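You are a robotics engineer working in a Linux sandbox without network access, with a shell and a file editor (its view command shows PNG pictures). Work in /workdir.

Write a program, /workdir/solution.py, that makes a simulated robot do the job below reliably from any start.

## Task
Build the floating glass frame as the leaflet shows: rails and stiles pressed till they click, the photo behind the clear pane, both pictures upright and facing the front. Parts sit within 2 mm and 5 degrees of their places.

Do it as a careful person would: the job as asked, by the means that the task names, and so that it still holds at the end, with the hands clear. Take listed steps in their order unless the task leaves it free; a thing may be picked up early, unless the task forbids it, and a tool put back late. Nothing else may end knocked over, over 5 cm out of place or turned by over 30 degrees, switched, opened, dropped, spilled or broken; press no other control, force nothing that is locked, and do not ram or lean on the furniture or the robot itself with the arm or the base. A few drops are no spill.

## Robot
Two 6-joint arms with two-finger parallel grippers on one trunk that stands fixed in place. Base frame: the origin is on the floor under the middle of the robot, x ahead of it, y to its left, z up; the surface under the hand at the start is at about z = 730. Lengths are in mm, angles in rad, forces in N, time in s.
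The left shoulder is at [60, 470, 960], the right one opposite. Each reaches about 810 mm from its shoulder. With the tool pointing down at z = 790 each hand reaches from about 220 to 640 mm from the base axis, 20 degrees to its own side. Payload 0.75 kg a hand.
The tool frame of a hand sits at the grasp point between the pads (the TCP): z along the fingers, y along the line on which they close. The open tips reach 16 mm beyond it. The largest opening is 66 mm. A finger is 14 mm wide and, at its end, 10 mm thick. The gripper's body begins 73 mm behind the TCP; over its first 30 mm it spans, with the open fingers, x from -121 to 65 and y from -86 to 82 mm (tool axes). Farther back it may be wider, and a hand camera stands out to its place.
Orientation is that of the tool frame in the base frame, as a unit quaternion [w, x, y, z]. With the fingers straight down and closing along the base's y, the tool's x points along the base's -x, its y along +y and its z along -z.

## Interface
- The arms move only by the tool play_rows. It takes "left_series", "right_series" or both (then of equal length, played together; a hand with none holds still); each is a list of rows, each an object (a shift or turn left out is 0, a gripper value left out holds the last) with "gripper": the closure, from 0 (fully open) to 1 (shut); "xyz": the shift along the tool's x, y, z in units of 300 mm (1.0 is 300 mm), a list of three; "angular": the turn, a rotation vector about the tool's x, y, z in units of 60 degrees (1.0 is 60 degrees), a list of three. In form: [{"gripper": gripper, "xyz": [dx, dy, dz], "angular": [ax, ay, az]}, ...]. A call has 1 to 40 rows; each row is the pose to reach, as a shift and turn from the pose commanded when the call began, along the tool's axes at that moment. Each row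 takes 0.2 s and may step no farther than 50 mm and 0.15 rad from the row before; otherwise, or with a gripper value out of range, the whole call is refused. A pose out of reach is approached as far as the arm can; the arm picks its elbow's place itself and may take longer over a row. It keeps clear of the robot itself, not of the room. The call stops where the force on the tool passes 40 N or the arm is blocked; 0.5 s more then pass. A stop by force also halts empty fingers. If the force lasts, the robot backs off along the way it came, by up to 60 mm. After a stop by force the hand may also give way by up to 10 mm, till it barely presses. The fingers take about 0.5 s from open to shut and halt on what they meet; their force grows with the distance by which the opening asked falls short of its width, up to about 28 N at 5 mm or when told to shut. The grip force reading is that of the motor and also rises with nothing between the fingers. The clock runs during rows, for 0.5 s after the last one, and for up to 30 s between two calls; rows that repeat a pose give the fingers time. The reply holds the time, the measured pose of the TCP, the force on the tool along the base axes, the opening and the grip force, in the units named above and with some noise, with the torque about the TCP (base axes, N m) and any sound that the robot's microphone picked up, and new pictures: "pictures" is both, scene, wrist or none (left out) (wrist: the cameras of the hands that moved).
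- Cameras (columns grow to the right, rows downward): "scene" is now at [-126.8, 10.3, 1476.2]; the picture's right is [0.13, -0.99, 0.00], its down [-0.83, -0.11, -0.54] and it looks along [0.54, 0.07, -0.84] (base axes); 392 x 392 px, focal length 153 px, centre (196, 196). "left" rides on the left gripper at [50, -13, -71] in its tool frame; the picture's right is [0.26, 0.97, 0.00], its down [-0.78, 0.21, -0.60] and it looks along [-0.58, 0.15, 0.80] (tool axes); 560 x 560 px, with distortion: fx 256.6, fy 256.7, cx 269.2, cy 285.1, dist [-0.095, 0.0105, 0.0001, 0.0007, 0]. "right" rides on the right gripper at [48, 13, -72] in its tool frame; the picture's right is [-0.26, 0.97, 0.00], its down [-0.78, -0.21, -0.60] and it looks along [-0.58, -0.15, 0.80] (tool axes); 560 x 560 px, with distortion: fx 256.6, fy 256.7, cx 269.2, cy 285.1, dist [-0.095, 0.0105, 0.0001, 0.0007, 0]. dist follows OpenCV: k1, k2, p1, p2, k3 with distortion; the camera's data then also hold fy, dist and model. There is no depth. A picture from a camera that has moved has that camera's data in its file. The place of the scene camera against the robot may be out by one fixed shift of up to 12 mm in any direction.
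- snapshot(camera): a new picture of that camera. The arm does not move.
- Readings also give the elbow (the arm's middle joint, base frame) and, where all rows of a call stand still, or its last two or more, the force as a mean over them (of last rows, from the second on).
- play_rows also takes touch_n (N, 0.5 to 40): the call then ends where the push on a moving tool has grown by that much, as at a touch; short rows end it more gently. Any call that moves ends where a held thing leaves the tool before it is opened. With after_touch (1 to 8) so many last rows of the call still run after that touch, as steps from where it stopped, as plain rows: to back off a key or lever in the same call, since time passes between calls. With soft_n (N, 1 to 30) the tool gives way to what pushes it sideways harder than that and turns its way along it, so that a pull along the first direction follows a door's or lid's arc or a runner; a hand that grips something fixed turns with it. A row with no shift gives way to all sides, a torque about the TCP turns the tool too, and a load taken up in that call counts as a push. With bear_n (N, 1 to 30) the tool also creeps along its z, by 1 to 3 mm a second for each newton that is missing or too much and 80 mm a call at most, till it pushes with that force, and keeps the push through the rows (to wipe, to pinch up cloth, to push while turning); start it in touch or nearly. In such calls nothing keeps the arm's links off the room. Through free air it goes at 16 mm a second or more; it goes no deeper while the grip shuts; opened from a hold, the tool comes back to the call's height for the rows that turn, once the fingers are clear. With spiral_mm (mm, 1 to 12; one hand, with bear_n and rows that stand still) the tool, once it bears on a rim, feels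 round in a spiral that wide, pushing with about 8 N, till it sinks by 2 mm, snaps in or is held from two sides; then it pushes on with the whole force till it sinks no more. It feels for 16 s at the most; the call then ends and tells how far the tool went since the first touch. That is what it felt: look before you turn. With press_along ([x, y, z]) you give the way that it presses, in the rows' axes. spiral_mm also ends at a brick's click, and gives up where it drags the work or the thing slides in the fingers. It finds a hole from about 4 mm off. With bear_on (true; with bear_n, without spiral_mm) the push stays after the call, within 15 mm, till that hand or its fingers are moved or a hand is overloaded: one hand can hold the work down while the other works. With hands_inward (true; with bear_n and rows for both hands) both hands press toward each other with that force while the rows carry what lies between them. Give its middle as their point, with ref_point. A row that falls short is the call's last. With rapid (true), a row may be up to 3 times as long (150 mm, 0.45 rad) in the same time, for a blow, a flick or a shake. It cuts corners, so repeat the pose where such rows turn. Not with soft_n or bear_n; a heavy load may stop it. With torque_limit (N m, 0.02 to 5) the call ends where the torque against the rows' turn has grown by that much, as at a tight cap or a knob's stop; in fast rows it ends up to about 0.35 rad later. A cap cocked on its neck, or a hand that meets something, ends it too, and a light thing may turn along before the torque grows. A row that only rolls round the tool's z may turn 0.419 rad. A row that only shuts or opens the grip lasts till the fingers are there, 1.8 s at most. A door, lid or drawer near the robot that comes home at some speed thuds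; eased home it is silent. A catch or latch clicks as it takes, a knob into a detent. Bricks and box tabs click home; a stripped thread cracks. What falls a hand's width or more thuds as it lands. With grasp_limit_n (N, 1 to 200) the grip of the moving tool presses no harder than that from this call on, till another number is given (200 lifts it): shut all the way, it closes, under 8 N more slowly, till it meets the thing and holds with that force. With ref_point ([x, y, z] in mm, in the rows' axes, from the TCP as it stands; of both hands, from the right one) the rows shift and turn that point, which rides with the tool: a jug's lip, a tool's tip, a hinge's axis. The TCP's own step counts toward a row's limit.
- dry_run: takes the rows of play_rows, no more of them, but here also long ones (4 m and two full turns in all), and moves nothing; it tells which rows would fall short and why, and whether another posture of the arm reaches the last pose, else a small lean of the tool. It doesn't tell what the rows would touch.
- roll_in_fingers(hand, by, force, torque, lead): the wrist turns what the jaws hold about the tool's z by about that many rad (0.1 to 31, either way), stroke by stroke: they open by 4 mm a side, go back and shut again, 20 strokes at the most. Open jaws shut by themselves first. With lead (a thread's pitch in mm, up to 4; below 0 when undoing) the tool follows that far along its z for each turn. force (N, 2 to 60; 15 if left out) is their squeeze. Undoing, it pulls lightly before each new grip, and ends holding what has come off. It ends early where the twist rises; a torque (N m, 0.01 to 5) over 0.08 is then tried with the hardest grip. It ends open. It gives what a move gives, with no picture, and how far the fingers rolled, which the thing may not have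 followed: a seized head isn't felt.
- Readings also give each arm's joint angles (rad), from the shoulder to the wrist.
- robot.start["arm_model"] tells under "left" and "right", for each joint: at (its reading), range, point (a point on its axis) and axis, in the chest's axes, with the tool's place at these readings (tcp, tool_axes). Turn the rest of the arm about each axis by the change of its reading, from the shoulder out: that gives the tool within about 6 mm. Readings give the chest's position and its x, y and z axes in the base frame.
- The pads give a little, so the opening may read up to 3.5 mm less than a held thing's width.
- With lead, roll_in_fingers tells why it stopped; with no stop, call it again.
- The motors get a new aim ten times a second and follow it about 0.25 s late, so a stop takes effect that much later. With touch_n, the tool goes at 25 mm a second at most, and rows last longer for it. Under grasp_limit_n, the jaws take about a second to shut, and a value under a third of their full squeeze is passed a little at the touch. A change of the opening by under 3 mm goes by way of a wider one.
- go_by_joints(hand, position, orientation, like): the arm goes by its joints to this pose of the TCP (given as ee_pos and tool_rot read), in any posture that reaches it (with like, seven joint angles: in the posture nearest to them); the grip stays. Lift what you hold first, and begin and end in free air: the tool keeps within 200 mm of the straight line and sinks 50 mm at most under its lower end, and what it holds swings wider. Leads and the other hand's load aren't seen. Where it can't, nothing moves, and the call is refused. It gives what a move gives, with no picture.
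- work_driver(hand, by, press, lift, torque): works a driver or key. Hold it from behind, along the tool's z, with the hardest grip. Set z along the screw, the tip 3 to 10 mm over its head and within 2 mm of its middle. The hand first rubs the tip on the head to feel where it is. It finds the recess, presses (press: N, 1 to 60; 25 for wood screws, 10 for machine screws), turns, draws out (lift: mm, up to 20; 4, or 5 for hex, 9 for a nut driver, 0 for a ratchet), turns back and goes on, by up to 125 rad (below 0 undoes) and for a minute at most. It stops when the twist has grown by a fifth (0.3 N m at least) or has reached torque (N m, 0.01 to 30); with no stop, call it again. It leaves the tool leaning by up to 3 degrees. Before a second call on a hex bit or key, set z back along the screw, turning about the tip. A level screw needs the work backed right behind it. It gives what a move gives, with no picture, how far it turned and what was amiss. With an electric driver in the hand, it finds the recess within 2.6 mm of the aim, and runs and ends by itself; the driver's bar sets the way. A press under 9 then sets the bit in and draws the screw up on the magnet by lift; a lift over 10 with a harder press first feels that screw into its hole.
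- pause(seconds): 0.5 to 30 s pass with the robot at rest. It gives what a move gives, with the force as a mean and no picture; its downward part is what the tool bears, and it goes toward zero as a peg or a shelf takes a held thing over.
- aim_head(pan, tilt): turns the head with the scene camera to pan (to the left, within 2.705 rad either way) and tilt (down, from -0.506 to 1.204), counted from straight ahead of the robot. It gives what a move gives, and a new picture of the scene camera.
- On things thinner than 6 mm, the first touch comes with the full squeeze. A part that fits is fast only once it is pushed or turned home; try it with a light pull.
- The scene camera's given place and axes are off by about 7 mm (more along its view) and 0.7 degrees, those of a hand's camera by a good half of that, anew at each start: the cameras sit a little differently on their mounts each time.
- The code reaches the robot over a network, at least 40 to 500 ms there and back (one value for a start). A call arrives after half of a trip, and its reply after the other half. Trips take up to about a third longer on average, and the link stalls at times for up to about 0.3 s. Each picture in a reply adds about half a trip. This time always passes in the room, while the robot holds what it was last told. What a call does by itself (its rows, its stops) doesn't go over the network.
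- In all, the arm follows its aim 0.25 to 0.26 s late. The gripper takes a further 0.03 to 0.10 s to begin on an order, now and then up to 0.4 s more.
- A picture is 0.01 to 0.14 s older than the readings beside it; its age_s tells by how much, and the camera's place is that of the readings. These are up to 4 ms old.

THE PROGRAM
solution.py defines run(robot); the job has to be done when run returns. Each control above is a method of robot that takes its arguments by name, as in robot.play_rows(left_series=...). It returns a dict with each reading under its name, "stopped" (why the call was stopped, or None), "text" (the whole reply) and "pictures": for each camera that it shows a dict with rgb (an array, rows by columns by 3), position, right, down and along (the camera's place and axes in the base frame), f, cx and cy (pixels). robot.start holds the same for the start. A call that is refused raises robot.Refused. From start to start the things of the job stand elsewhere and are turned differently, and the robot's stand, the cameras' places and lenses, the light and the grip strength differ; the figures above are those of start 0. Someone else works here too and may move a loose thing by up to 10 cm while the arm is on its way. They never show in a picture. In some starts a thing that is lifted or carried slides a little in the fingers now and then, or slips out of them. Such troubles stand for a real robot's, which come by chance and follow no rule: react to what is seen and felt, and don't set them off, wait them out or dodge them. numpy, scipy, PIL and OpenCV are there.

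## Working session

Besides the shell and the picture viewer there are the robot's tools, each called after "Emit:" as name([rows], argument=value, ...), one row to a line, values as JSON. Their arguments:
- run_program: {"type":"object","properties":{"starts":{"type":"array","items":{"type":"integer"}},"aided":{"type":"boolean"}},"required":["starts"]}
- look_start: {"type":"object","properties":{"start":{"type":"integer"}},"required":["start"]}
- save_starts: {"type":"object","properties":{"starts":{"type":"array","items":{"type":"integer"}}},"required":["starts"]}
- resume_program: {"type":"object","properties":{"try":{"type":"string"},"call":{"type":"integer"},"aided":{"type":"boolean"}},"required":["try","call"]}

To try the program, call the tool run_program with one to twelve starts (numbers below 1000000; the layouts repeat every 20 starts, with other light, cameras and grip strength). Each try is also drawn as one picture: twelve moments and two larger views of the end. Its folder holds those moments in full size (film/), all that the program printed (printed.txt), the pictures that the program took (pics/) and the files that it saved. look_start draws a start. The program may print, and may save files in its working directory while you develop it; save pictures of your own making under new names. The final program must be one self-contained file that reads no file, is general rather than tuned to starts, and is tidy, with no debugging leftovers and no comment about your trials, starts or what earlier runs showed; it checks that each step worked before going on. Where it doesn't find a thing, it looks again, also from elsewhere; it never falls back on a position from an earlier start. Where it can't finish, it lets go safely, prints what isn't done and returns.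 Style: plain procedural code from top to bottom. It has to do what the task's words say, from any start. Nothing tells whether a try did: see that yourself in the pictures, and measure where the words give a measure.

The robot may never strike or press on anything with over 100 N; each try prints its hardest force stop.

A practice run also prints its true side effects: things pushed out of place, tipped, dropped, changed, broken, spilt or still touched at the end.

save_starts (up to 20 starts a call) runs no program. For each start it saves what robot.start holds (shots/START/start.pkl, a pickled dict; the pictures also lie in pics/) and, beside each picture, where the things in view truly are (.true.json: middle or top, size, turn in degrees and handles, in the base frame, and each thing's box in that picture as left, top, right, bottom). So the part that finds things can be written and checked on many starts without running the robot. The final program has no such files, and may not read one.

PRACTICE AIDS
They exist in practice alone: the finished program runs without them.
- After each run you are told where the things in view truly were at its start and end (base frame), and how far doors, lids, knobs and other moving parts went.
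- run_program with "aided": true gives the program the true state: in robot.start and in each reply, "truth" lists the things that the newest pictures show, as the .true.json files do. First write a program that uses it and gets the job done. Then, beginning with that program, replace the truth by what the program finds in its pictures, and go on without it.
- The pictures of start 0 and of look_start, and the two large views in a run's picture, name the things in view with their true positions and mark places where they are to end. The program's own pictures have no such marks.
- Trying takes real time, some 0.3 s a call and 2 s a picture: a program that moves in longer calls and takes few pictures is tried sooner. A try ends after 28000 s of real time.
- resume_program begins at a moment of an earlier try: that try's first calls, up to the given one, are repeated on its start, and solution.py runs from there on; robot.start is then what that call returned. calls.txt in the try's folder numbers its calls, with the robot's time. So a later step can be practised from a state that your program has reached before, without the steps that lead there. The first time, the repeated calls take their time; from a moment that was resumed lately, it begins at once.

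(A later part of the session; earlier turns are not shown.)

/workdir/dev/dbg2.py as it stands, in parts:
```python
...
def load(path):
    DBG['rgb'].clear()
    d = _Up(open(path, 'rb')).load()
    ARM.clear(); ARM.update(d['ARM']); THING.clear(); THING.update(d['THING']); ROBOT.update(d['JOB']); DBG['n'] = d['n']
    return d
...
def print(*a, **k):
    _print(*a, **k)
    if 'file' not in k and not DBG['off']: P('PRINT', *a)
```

View /workdir/pics/a.png

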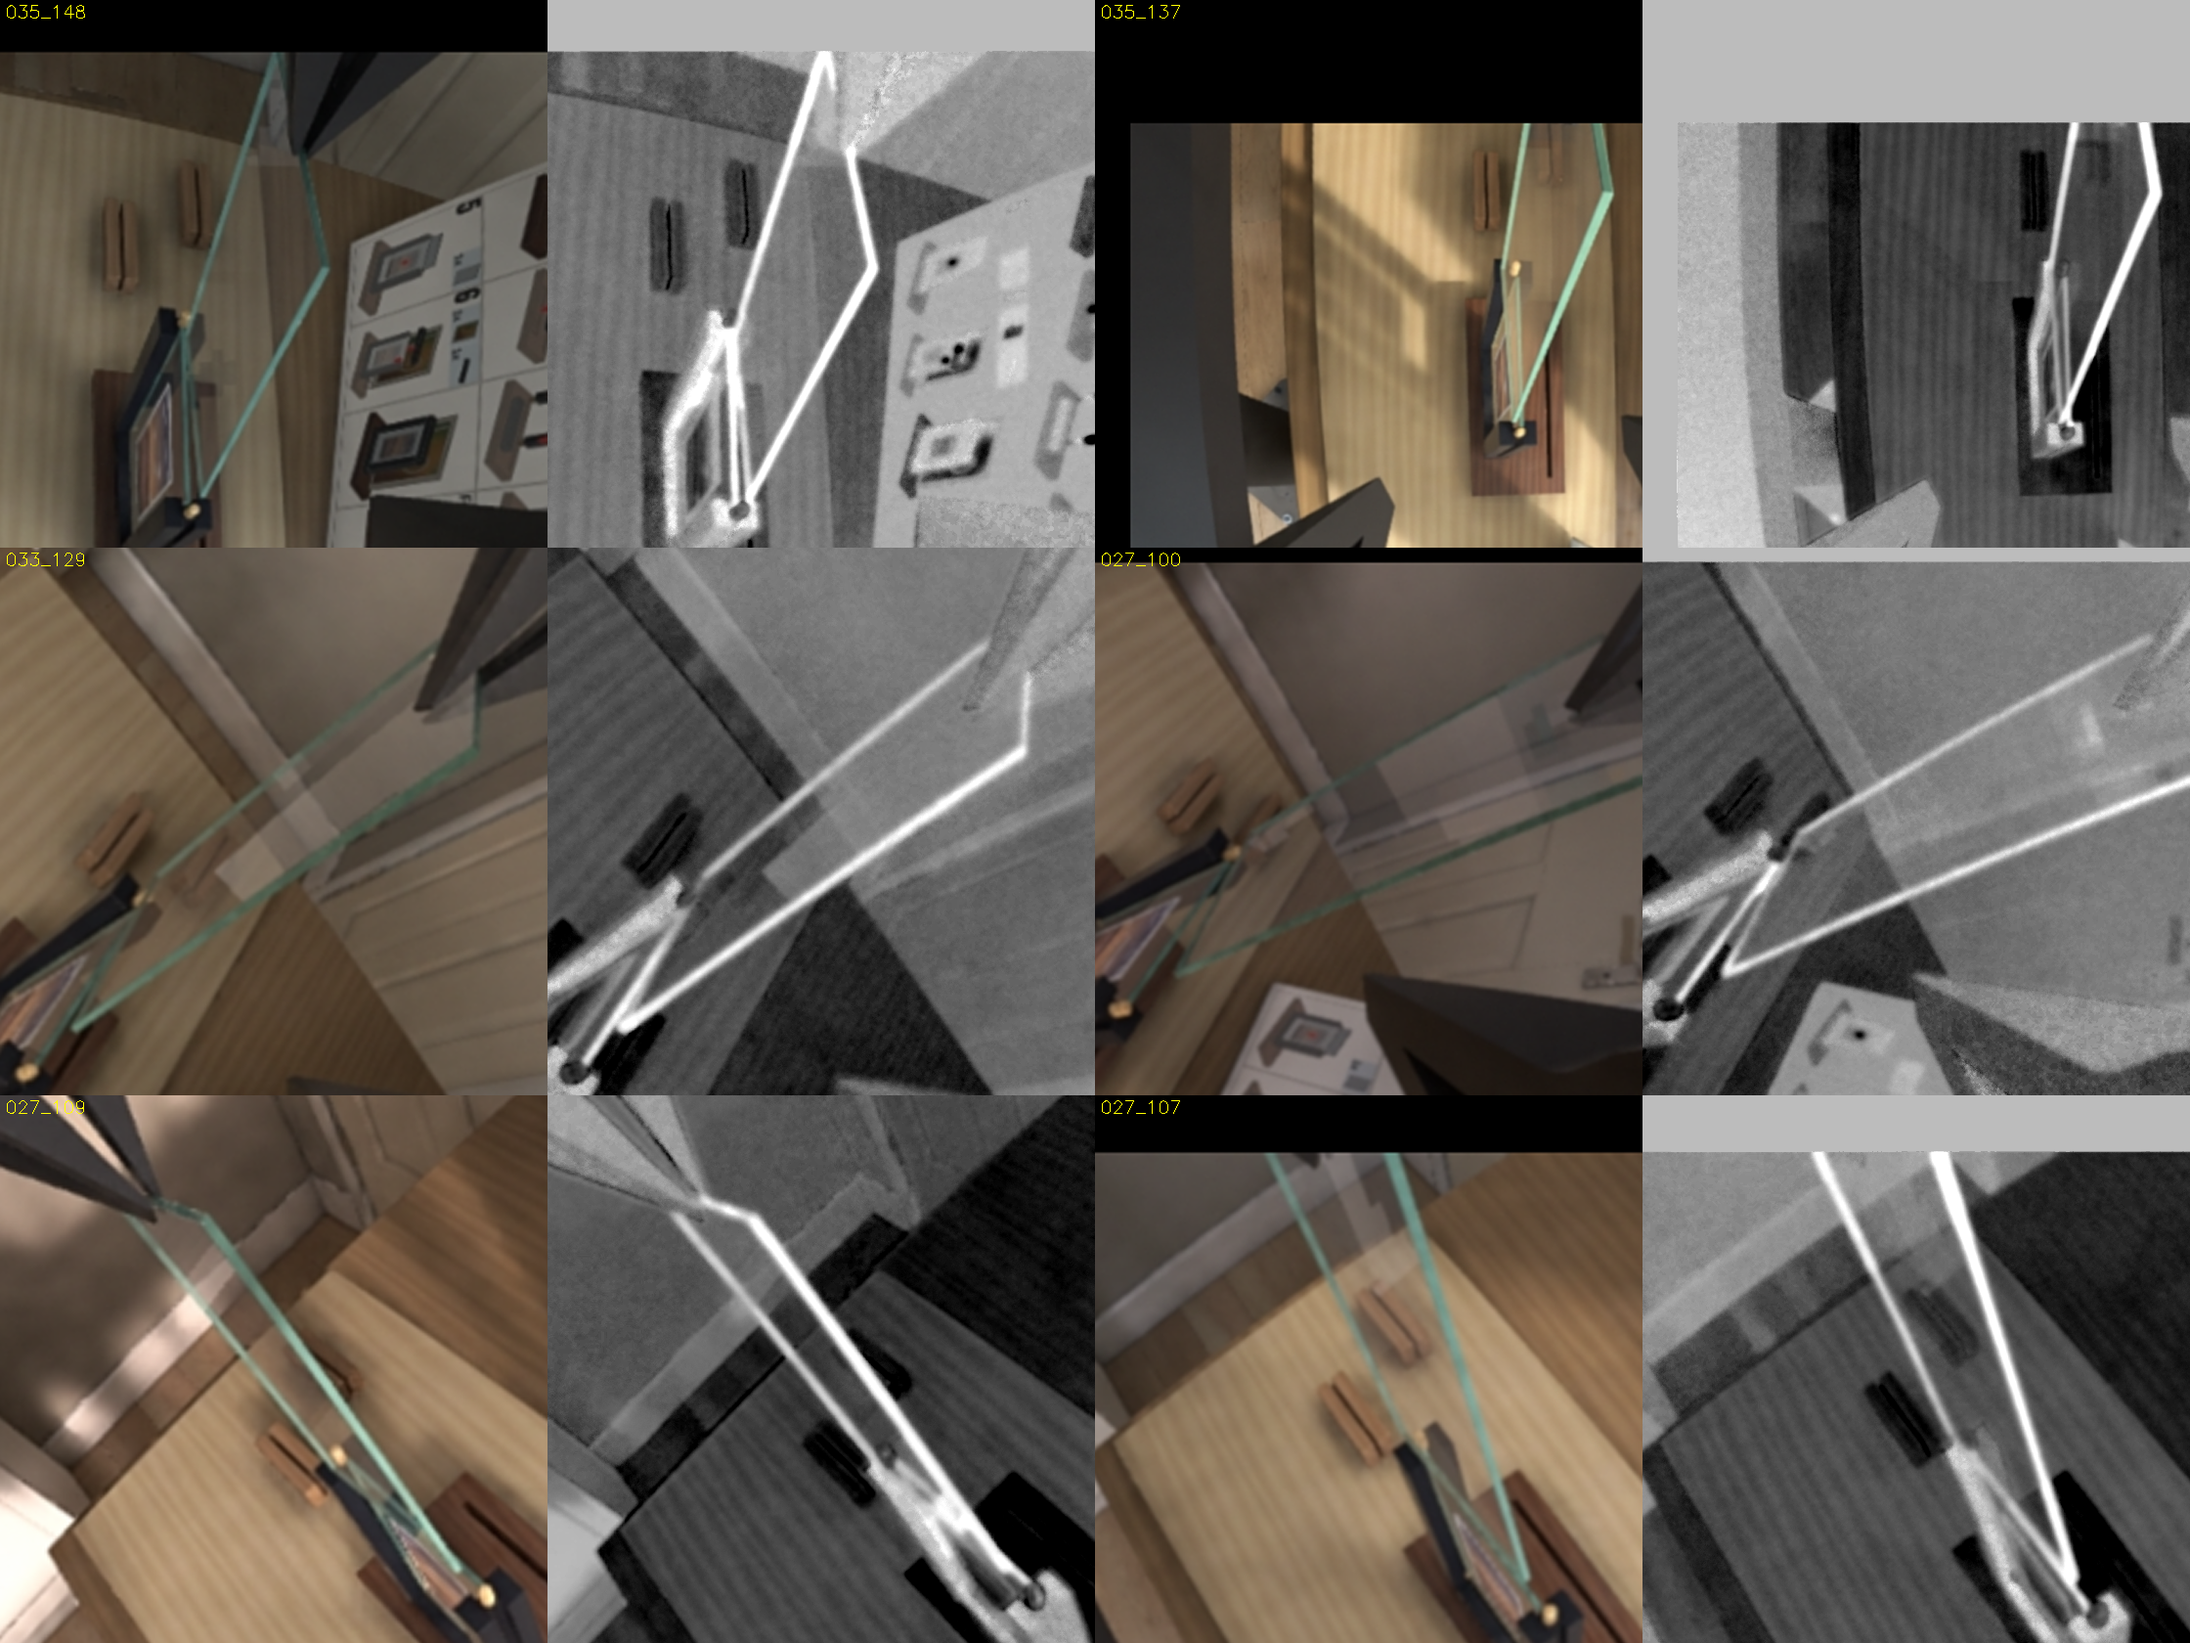

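```bash
cd /workdir && for r in 138 141; do ./ph 035_start$r "top rail"; done; W=200 ./lr 035_start138 272 299 | tail -32; echo; W=200 ./lr 035_start141 300 323 | tail -24
```

```text
273BEGIN 299DONE 
292BEGIN 323DONE 
[272] l 8 F 0.4 -1.0 -2.1  CHECKPOINT held top rail
[274] l 19 F -8.0 5.5 -2.8 [275] r 1 F 0.4 0.3 -0.7 [276] r 22 F 0.3 -1.9 -0.3  R low [0.7 0.5 38.5] z [39.4 39.6 40.5] rot [-0.5 10.6 -0.2] p 459.8 57.7
 RESULT carry_over None
[279] l 6 F 0.3 0.9 -0.8  R low [4.5 0.2 16.9] z [17.1 17.9 18.1] rot [0.1 9.7 0.] p 459.7 57.9
[282] l 4 F 0.9 -1.2 -1.7 [283] l 3 F 5.9 -5.3 0.0  HOVER 2 moves low [1.8 -0. 14.3] high [1.3 -0. 15.3]
 R low [0.9 -0.1 14.7] z [14.8 15.8 15.8] rot [0. 9.7 -0.3] p 459.8 57.9
[286] l 3 F 3.2 -2.6 1.1 [287] l 3 F -1.7 1.3 -1.8 [288] l 3 F -5.4 4.4 -3.1  HOVER 3 moves low [2.6 0.5 15.5] high [2.2 0.4 16.7]
 R low [2.6 0.4 15.3] z [15.4 16.3 16.4] rot [0. 10. 0.3] p 459.8 58.
 HOVER 0 moves low [2.6 0.4 15.3] high [2. 0.4 16.4]
[291] l 5 F -4.0 3.1 1.7  FOOT low [2.8 -0.1 10.1] high [2.6 -0.1 11.2]
[292] l 14 F -0.9 0.9 3.8 ['heard: snap']  FOOT low [0. 0.1 2.] high [0.8 0.1 2.3]
 R low [-0.7 -0.2 1.8] z [1.8 2. 2.] rot [0. 1.8 -0.3] p 460.1 58.1
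 RESULT enter True
 RESULT push_home True
[295] l 3 F -3.4 2.5 0.0 ['heard: pop'] [296] l 1 F -2.4 2.4 0.6 [297] l 7 F 3.2 -2.6 -0.3  RESULT let_go None
 DONE top rail [-0.23 -0.25 2.46 -0.07 0. 0.03] clicks 3
 CHECKPOINT in top rail
 PRINT The top rail is in its place.
 PLAN backdrop right cost 2.1 pad [0. -32. 203.] dir [0. 0.74 -0.67] camx [-0. 0.67 0.74] stop None 1.8s

[300] r 5 F -0.9 -0.1 -3.2  R low [0.9 -1.3 21.2] z [21.4 22.2 22.4] rot [0.1 9.7 -0.1] p 524.6 12.7
[303] r 5 F -3.0 -1.7 -0.4 [304] r 5 F 6.0 2.7 1.0 [305] r 3 F -0.9 -0.5 -1.4  HOVER 3 moves low [2. -0.3 16.9] high [1.8 -0.3 18.]
 R low [2.1 -0.7 16.5] z [16.7 17.5 17.7] rot [-0.1 10.1 0.1] p 524.6 12.7
[308] r 3 F 7.9 6.6 1.2 [309] r 3 F 10.2 6.8 1.2 [310] r 4 F -7.9 -6.1 -0.8 [311] r 5 F 0.4 0.0 -0.1 ['heard: snap'] [312] r 4 F -3.1 -2.5 -2.3  HOVER 5 moves low [0.9 -0.3 16.] high [1.4 -0.3 17.4]
 R low [1.2 0.1 16.7] z [16.8 17.7 17.8] rot [-0. 9.7 -0.] p 524.6 12.6
 HOVER 0 moves low [1.2 0.1 16.7] high [1.3 0.1 17.8]
[315] r 5 F 7.7 5.9 1.4  FOOT low [2. -0. 10.2] high [2. -0. 11.9]
[316] r 14 F -5.7 -5.0 2.2 ['heard: snap']  FOOT low [-0.6 -0.4 1.] high [0.3 -0.5 1.6]
 R low [0. -0.1 1.6] z [1.7 1.7 1.8] rot [0. 0.9 0.3] p 524.7 12.7
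 RESULT enter True
 RESULT push_home True
[319] r 3 F -1.7 -2.7 3.3 ['heard: pop'] [320] r 1 F -4.6 -2.7 -0.3 [321] r 7 F 0.4 1.0 -2.1  RESULT let_go None
 DONE top rail [0.1 0.13 1.93 0.11 0. -0.01] clicks 3
 CHECKPOINT in top rail
 PRINT The top rail is in its place.
 PLAN backdrop right cost 2.3 pad [0. -32. 203.] dir [0. 0.87 -0.5] camx [-0. 0.5 0.87] stop None 1.7s
```

```bash
cd /workdir && grep -E "PRINT" runs/035_start135/log.txt | cut -c1-120; n=$(grep "PRINT the plinth" runs/035_start135/log.txt | sed -E 's/^\[([0-9]+) .*/\1/'); W=220 ./lg 035_start135 $((n-8)) $((n+12)) 'miss \[|innov'
```

```text
[57 333s] PRINT the plinth is not where it was; trying again
[82 416s] PRINT The bottom rail is in its place.
[123 515s] PRINT The first stile is in its place.
[179 661s] PRINT The second stile is in its place.
[278 855s] PRINT The photo pane is in its place.
[328 964s] PRINT The clear pane is in its place.
[331 990s] PRINT the top rail is not where it was; trying again
[392 1149s] PRINT The top rail is in its place.
[453 1301s] PRINT The backdrop is in its place.
[49 314s] r 8 at [334.7 -97.72 796.35] F [0.6, -0.4, -2.6] op 27.1 
[50 314s] LOOK ['right'] ['bottom rail'] 0.7s plinth 43/62 bottom 177/179(30/32) first 48/48 second 29/29
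[50 314s] bottom rail moved [-1.22 0.06 -0.03 -0.13 -0.41 -0.1] at [-138.15 -82.4 12.49 -0.41 -0.34 -12.84] sd [0.23 0.07 0.09 0.21 0.55 0.05]
[50 314s] CHECKPOINT held bottom rail
[50 314s] BEGIN carry_over bottom rail
[51 318s] r 10 at [448.22 -10.35 814.32] F [-5.2, -5.1, -1.8] op 27.1 
[52 320s] l 1 at [309.59 426.56 1097.73] F [1.2, 0.7, 1.5] op 65.8 
[53 333s] l 19 at [294.78 -6.69 898.39] F [-0.7, 4.2, 0.0] op 65.8 
[55 333s] LOOK ['left', 'right'] ['bottom rail'] 0.9s plinth 166/360 board 20/34 photo 468/507 clear 45/67 backdr 55/55 bottom 337/342(76/79) first 54/54
[55 333s] bottom rail moved [-0.25 -0.04 0.14 -0.14 0.44 0.03] at [-22.14 5.48 29.98 1.46 -4.3 -0.09] sd [0.16 0.06 0.08 0.12 0.4 0.04]
[57 333s] LOOK ['left', 'right'] ['plinth'] 5.2s plinth 165/362(27/141) board 20/35 photo 457/504 clear 65/86 backdr 58/58 bottom 341/345 first 54/55
[57 333s] plinth moved [0. 0. 0. 0. 0. 0.] at [0. 0. 0. 0. 0. 0.] sd [4.18 4.18 0.02 0.01 0.01 1.55]
[57 333s] PRINT the plinth is not where it was; trying again
[58 343s] l 3 at [295.95 -6.34 900.58] F [0.0, 2.3, 0.4] op 65.8 
[59 344s] r 3 at [451.23 -8.27 816.87] F [-6.5, -6.6, 0.0] op 27.1 
[60 350s] l 20 at [314.93 425.01 1094.25] F [3.3, -0.8, 2.2] op 65.8 
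[61 357s] r 29 at [315.03 -432.31 1093.9] F [3.4, 1.0, 2.3] op 27.1 
[62 357s] CHECKPOINT held bottom rail
[62 357s] BEGIN carry_over bottom rail
[63 375s] r 30 at [447.9 -53.55 806.9] F [-0.6, -1.6, 0.3] op 27.1 
[64 391s] l 19 at [331.47 25.91 894.3] F [-0.5, 1.4, 0.1] op 65.8 
[66 391s] LOOK ['left', 'right'] ['bottom rail'] 1.2s plinth 218/278 board 28/40 photo 238/258 backdr 13/13 bottom 303/321(70/71) first 242/248 second 56/60 top ra 36/36
[66 391s] plinth moved [2. -7.13 -0. 0. -0. -0.01] at [0. 0. 0. 0. 0. 0.] sd [0.31 0.35 0.02 0. 0. 0.11]
[66 391s] photo pane moved [0.21 1.11 -0.05 0.04 -0.05 0.02] at [-30.2 241.47 -15.68 0.04 -1.18 -0.06] sd [0.4 0.45 0.22 0.08 0.25 0.2]
[66 391s] bottom rail moved [-0.05 0.94 -4.64 -0.41 0.14 0.06] at [-23.93 7.69 18.2 -0.29 -5.04 0.2] sd [0.16 0.05 0.07 0.11 0.39 0.04]
[66 391s] REL bottom rail low [1.9 7.6 23.6] z [24.3 26.1 26.8] rot [-0.3 -5. 0.2] plinth [473.8 -52.3]
[66 391s] RESULT carry_over bottom rail None
[66 391s] BEGIN enter bottom rail
[67 395s] r 4 at [445.75 -55.89 796.71] F [1.1, 1.7, -3.5] op 27.1 
[69 395s] LOOK ['left', 'right'] ['bottom rail'] 0.7s plinth 204/271 board 23/37 photo 248/260 backdr 11/11 bottom 265/286(67/67) first 224/231 second 57/61 top ra 36/36
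[69 395s] bottom rail moved [0.05 0.06 -0.08 -0.08 -0.15 -0.] at [-26.24 4.71 8.54 0.97 -4.88 0.37] sd [0.13 0.05 0.07 0.11 0.31 0.04]
[69 395s] REL bottom rail low [0.3 4.6 13.3] z [15.4 15.6 17.8] rot [1. -4.9 0.4] plinth [473.9 -52.4]
```

```bash
cd /workdir && for r in runs/026* runs/027* runs/033* runs/034* runs/035*; do echo -n "${r#runs/}: "; grep -E "heard|DONE|BEGIN (enter|push_home|let_go)" $r/log.txt | sed -E "s/.*heard: ([a-z, ]+).*/<\1>/; s/.*DONE ([a-z]).*/|/; s/.*BEGIN enter ([a-z]).*/\1/; s/.*BEGIN push_home.*/+/; s/.*BEGIN let_go.*/-/" | tr -d '\n'; echo; done
```

```text
026_start70: b+<snap>-|f+<snap>-|s+<snap>-|ppp+-|cccc+-|ttttttt<snap>+-|b+--|
026_start71: b<snap>+-|f+<snap>-|s+<snap>-|ppp+-|ccc+-|t<snap>+-|b+--|
026_start80: b<snap>+-|f+<snap>-|s+<snap>-|ppp+-|cccc+-|t+<snap>-|b+-|
026_start81: b<snap>+-|f+<snap>-|s+<snap>-|ppp+-|ccc+-|t+<snap>-|b+----|
026_start83: b+<snap>-|f+<snap>-|s+<snap>-|ppp+-|ccc+-|t+<snap>-|b+-|
026_start84: b<snap>+-|f+<snap>-|s<snap>+-|ppp+-|ccc+-|t+<snap>-|b+-|
026_start86: b+<snap>-|f+<snap>-|s+<snap>-|ppp+-|ccc+-|t<snap>+-|b+-----|
026_start88: b<snap>+-|f+<snap>-|s+<snap>-|ppp+-|ccc+-|t+<snap>-|b+-----|
026_start94: b<snap>+-|f+<snap>-|s+<snap>-|ppp+-|ccc+-|t+<snap>-|b+----|
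026_start95: b<snap>+-|f+<snap>-|s+<snap>-|ppp+-|ccc+-|t<snap>+-|b+-|
026_start97: b<snap>+-|f<snap>+-|s+<snap>-|ppp+-|ccccc+-|tt+<snap>-|b+----|
026_start99: b<snap>+-|f+<snap>-|s+-|ppp+-|ccc+-|t<snap>+-|b+--|
027_start100: b<snap>+-|f+-|s+<snap>-|pp+-|cc+-|t<snap>+-|b+-|
027_start102: b<snap>+-|f+<snap>-|s+<snap>-|p+-|c+-|t<snap>+-<pop>|bbb+-|
027_start105: b+<snap>-|f+<snap>-|s+<snap>-|p+-|c+-|t<snap>+-|b+-|
027_start106: b<snap>+-|f+<snap>-|s<snap>+-|p+-|c+-|t<snap>+-|b+-----|
027_start107: b<snap>+-|f+<snap>-|s+<snap>-|p+-|c+-|t<snap>+-|b+--|
027_start108: b<snap>+-|<thud>
027_start109: b<snap>+-|f+<snap>-|s+-|p+-|c+-|t<snap>+-|b+-|
027_start110: b<snap>+-|f+-|s+<snap>-|p+-|c+-|t<snap>+-|b+-|
027_start112: b<snap>+-|f+<snap>-|s+<snap>-|p+-|c+-|t<snap>+-|b+---|
027_start113: b<snap>+-|f+<snap>-|s<snap>+-|p+-|c+-|t+<snap>-|b+-
027_start116: b<snap>+-|f+<snap>-|s<snap>+-|p+-|c+-|t+<snap>-|b+--|
027_start118: b<snap>+-|f+<snap>-|s+<snap>-|p+-|c+-|t<snap>+-|b+---|
033_start120: b<snap>+-|f+<snap>-|s+<snap>-|p+-|c+-|tt<snap>+-|b+|
033_start121: b<snap>+-|f+<snap>-|s+<snap>-|p+-|c+<pop>-|t<snap>+<snap>-|b+|
033_start122: b<snap>+-|f+<snap>-|s+<snap>-|p+-|c+-|t<snap>+-|b+|
033_start123: b<snap>+-|f+<snap>-|s+<snap>-|p+-|ccc+-|t+<snap>-|b+|
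033_start124: b<snap>+-|f+<snap>-|s+<snap>-|p+-|c+-|t+<snap>-|b+|
033_start125: b<snap>+-|f+<snap>-|s+<snap>-|p+-|c+-|
033_start126: b<snap>+-|f+<snap>-|s+-|p+-|c+-|t
033_start127: b<snap>+-|f+<snap>-|s+<snap>-|p+-|c+-|t<snap>+-|b+|
033_start128: b<snap>+-|f+<snap>-|s+<snap>-|p+-|c+-|t<snap>+-|b+|
033_start129: b<snap>+-|f+<snap>-|s+<snap>-|p+-|c+-|t<snap>+-|b+|
033_start130: b<snap>+-|f+<snap>-|s+<snap>-|p+-|c+-|t<snap>+-|b+|
033_start131: b+<snap>-|f+<snap>-|s+<snap>-|p+-|c+-|t+<snap>-|b+|
034_start125: b<snap>+-|f+<snap>-|s+<snap>-|p+-|c+-|t+<snap>-|b+|
034_start126: b<snap>+-|f+<snap>-|s+<snap>-|p+-|c+-|t<snap>+-|b+|
034_start133: b<snap>+-|f+-|s+<snap>-|p+-|c+-|t<snap>+-|b+|
034_start134: b<snap>+-|f+<snap>-|s+<snap>-|
035_start132: b+<snap>-|f+<snap>-|s+<snap>-|p+-|c+-|t<snap>+-|b+|
035_start135: b<snap>+-|f+<snap>-|s+<snap>-|p+p+-|c+-|t+<snap>-|b+|
035_start136: b<snap>+-|
035_start137: b<snap>+-|f+<snap>-|s+<snap>-|p+-|c+-|t+<snap>-|bbb+|
035_start138: b<snap>+-|f+<snap>-|s+<snap>-|p+-|c+-|t<snap>+-<pop>|b+|
035_start139: b+<snap>-|f+<snap>-|s+<snap>-|p+-|c+-|t<snap>+-<pop><snap>|b+|
035_start140: b+-|f+<snap>-|s<snap>+-|p+-|c+-|tt<snap>+-|b+|
035_start141: b+-|f<snap>+-|s+<snap>-|p+-|c+-|t<snap><snap>+-<pop>|b+|
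035_start144: b<snap>+-|f+<snap>-|s+<snap>-|p+-|c+-|t<snap>+-|b+|
035_start148: b<snap>+-|f+<snap>-|s+<snap>-|p+-|c|t<snap>+-|b+|
035_start153: b+<snap>-|f<snap>+-|s<snap>+-|p+-|c+-|t<snap>+-|b+|
035_start154: b<snap>+-|f<snap>+-|s+<snap>-|p+-|c
```

```bash
cd /workdir && cat > dev/s5.py <<'E'
import pickle,numpy as np
np.set_printoptions(precision=0,suppress=True)
res=pickle.load(open('/tmp/s3_0.pkl','rb'))+pickle.load(open('/tmp/s3_1.pkl','rb'))
for own in (0,1):
  for w in (0,.2,.35,.5,.67):
    bad=[]
    for r,name,end,c,sols in res:
        s=max(sols,key=lambda s:(s[0]-w*s[1]) if own else s[4]-w*s[5])
        if abs(s[6][1]-end[1])>4 or abs(s[6][0]-end[0])>6 or abs(s[6][2]-end[2])>3: bad.append('%s%s%s'%(r[5:].replace('_start','_'),name[0],s[6]))
    print(own,w,len(bad),' '.join(bad).replace('.',''))
E
python dev/s5.py; cp -r src src_v7; cat dev/ed.py; cat build.py
```

```text
def sub(path, old, new, count=1):
    s=open(path).read(); assert s.count(old)>=1, (path, old); open(path,'w').write(s.replace(old,new,count))
def between(path, a, b, new):
    s=open(path).read(); i=s.index(a); j=s.index(b,i+1) if b else len(s); open(path,'w').write(s[:i]+new+s[j:])
import sys,glob
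src=''.join(open(f).read() for f in sorted(glob.glob('/workdir/src/[0-9]*.py')))
src=src.rstrip('\n')+'\n'
if __name__=='__main__':
    extra=''.join(open('/workdir/dev/'+a+'.py').read() for a in sys.argv[1:])
    open('/workdir/solution.py','w').write(src+extra); compile(src+extra,'s','exec'); print(src.count('\n'),'lines')Traceback (most recent call last):
  File "/workdir/dev/s5.py", line 3, in <module>
    res=pickle.load(open('/tmp/s3_0.pkl','rb'))+pickle.load(open('/tmp/s3_1.pkl','rb'))
                    ~~~~^^^^^^^^^^^^^^^^^^^^^^
FileNotFoundError: [Errno 2] No such file or directory: '/tmp/s3_0.pkl'
```

```bash
cd /workdir && ls /tmp/s3*; pgrep -af s3.py; tail -3 /tmp/s3_0.txt | cut -c1-200; sleep 45;  ls /tmp/s3*; python dev/s5.py
```

```text
/tmp/s3_0.txt
/tmp/s3_1.pkl
/tmp/s3_1.txt
035_start144 photo end [-0.7  0.7 -0.3] plain [-0.2  0.7 -0.2] [ 975 1022  350  358] | 977/1021(350/358)[0 1 0] 626/775(126/203)[ 0 27 0] 608/775(55/164)[ 0 16 0] 14s
035_start148 photo end [-0.6 -0.7 -0.3] plain [-0.  -0.9 -0.2] [834 909 376 448] | 834/918(379/458)[ 0 -2 0] 771/870(317/413)[ 0 1 -1] 656/916(243/444)[ 6 13 -2] 14s
035_start153 photo end [0.  0.8 0.3] plain [0.2 0.5 0.3] [899 947 301 337] | 900/945(302/336)[0 1 0] 606/739(68/166)[ 0 11 1] 570/736(86/196)[ 0 27 0] 19s
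/tmp/s3_0.pkl
/tmp/s3_0.txt
/tmp/s3_1.pkl
/tmp/s3_1.txt
0 0 7 026_88p[ 3 -1 -0] 027_100p[ 5 -0 -1] 027_100c[-0 -3 -0] 027_109c[15 10 -5] 033_130c[-5  2  0] 035_148c[ 2 19 -1] 035_154c[-9 16 17]
0 0.2 7 026_88p[ 3 -1 -0] 027_100p[ 5 -0 -1] 027_100c[-0 -3 -0] 027_109c[15 10 -5] 033_130c[-5  2  0] 035_148c[ 2 19 -1] 035_154c[-9 16 17]
0 0.35 7 026_88p[ 3 -1 -0] 027_100p[ 5 -1 -1] 027_100c[-0 -3 -0] 027_109c[15 10 -5] 033_130c[-5  2  0] 035_148c[ 2 19 -1] 035_154c[-9 16 17]
0 0.5 7 026_88p[ 3 -1 -0] 027_100p[ 5 -1 -1] 027_100c[-0 -3 -0] 027_109c[15 10 -5] 033_130c[-5  2  0] 035_148c[ 2 19 -1] 035_154c[-9 16 17]
0 0.67 7 026_88p[ 3 -1 -0] 027_100p[ 5 -1 -1] 027_100c[-0 -3 -0] 027_109c[15 10 -5] 033_130c[-5  2  0] 035_148c[ 2 19 -1] 035_154c[-1 24 -9]
1 0 7 026_88p[ 3 -1 -0] 027_100p[ 5 -1 -1] 027_100c[-0 -3 -0] 027_107c[-9 -2  3] 027_109c[15 10 -5] 035_148c[ 2 19 -1] 035_154c[ 1 29 -0]
1 0.2 7 026_88p[ 3 -1 -0] 027_100p[ 5 -1 -1] 027_100c[-0 -3 -0] 027_109c[15 10 -5] 033_129c[6 9 3] 035_148c[ 2 19 -1] 035_154c[ 1 29 -0]
1 0.35 7 026_88p[ 3 -1 -0] 027_100p[ 5 -1 -1] 027_100c[-0 -3 -0] 027_109c[15 10 -5] 033_129c[6 9 3] 035_148c[ 2 19 -1] 035_154c[ 1 29 -0]
1 0.5 7 026_88p[ 3 -1 -0] 027_100p[ 5 -1 -1] 027_100c[-0 -3 -0] 027_109c[15 10 -5] 033_129c[6 9 3] 035_148c[ 2 19 -1] 035_154c[ 1 29 -0]
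1 0.67 7 026_88p[ 3 -1 -0] 027_100p[ 5 -1 -1] 027_100c[-0 -3 -0] 027_109c[15 10 -5] 033_129c[6 9 3] 035_148c[-0 10 -1] 035_154c[ 1 29 -0]
```

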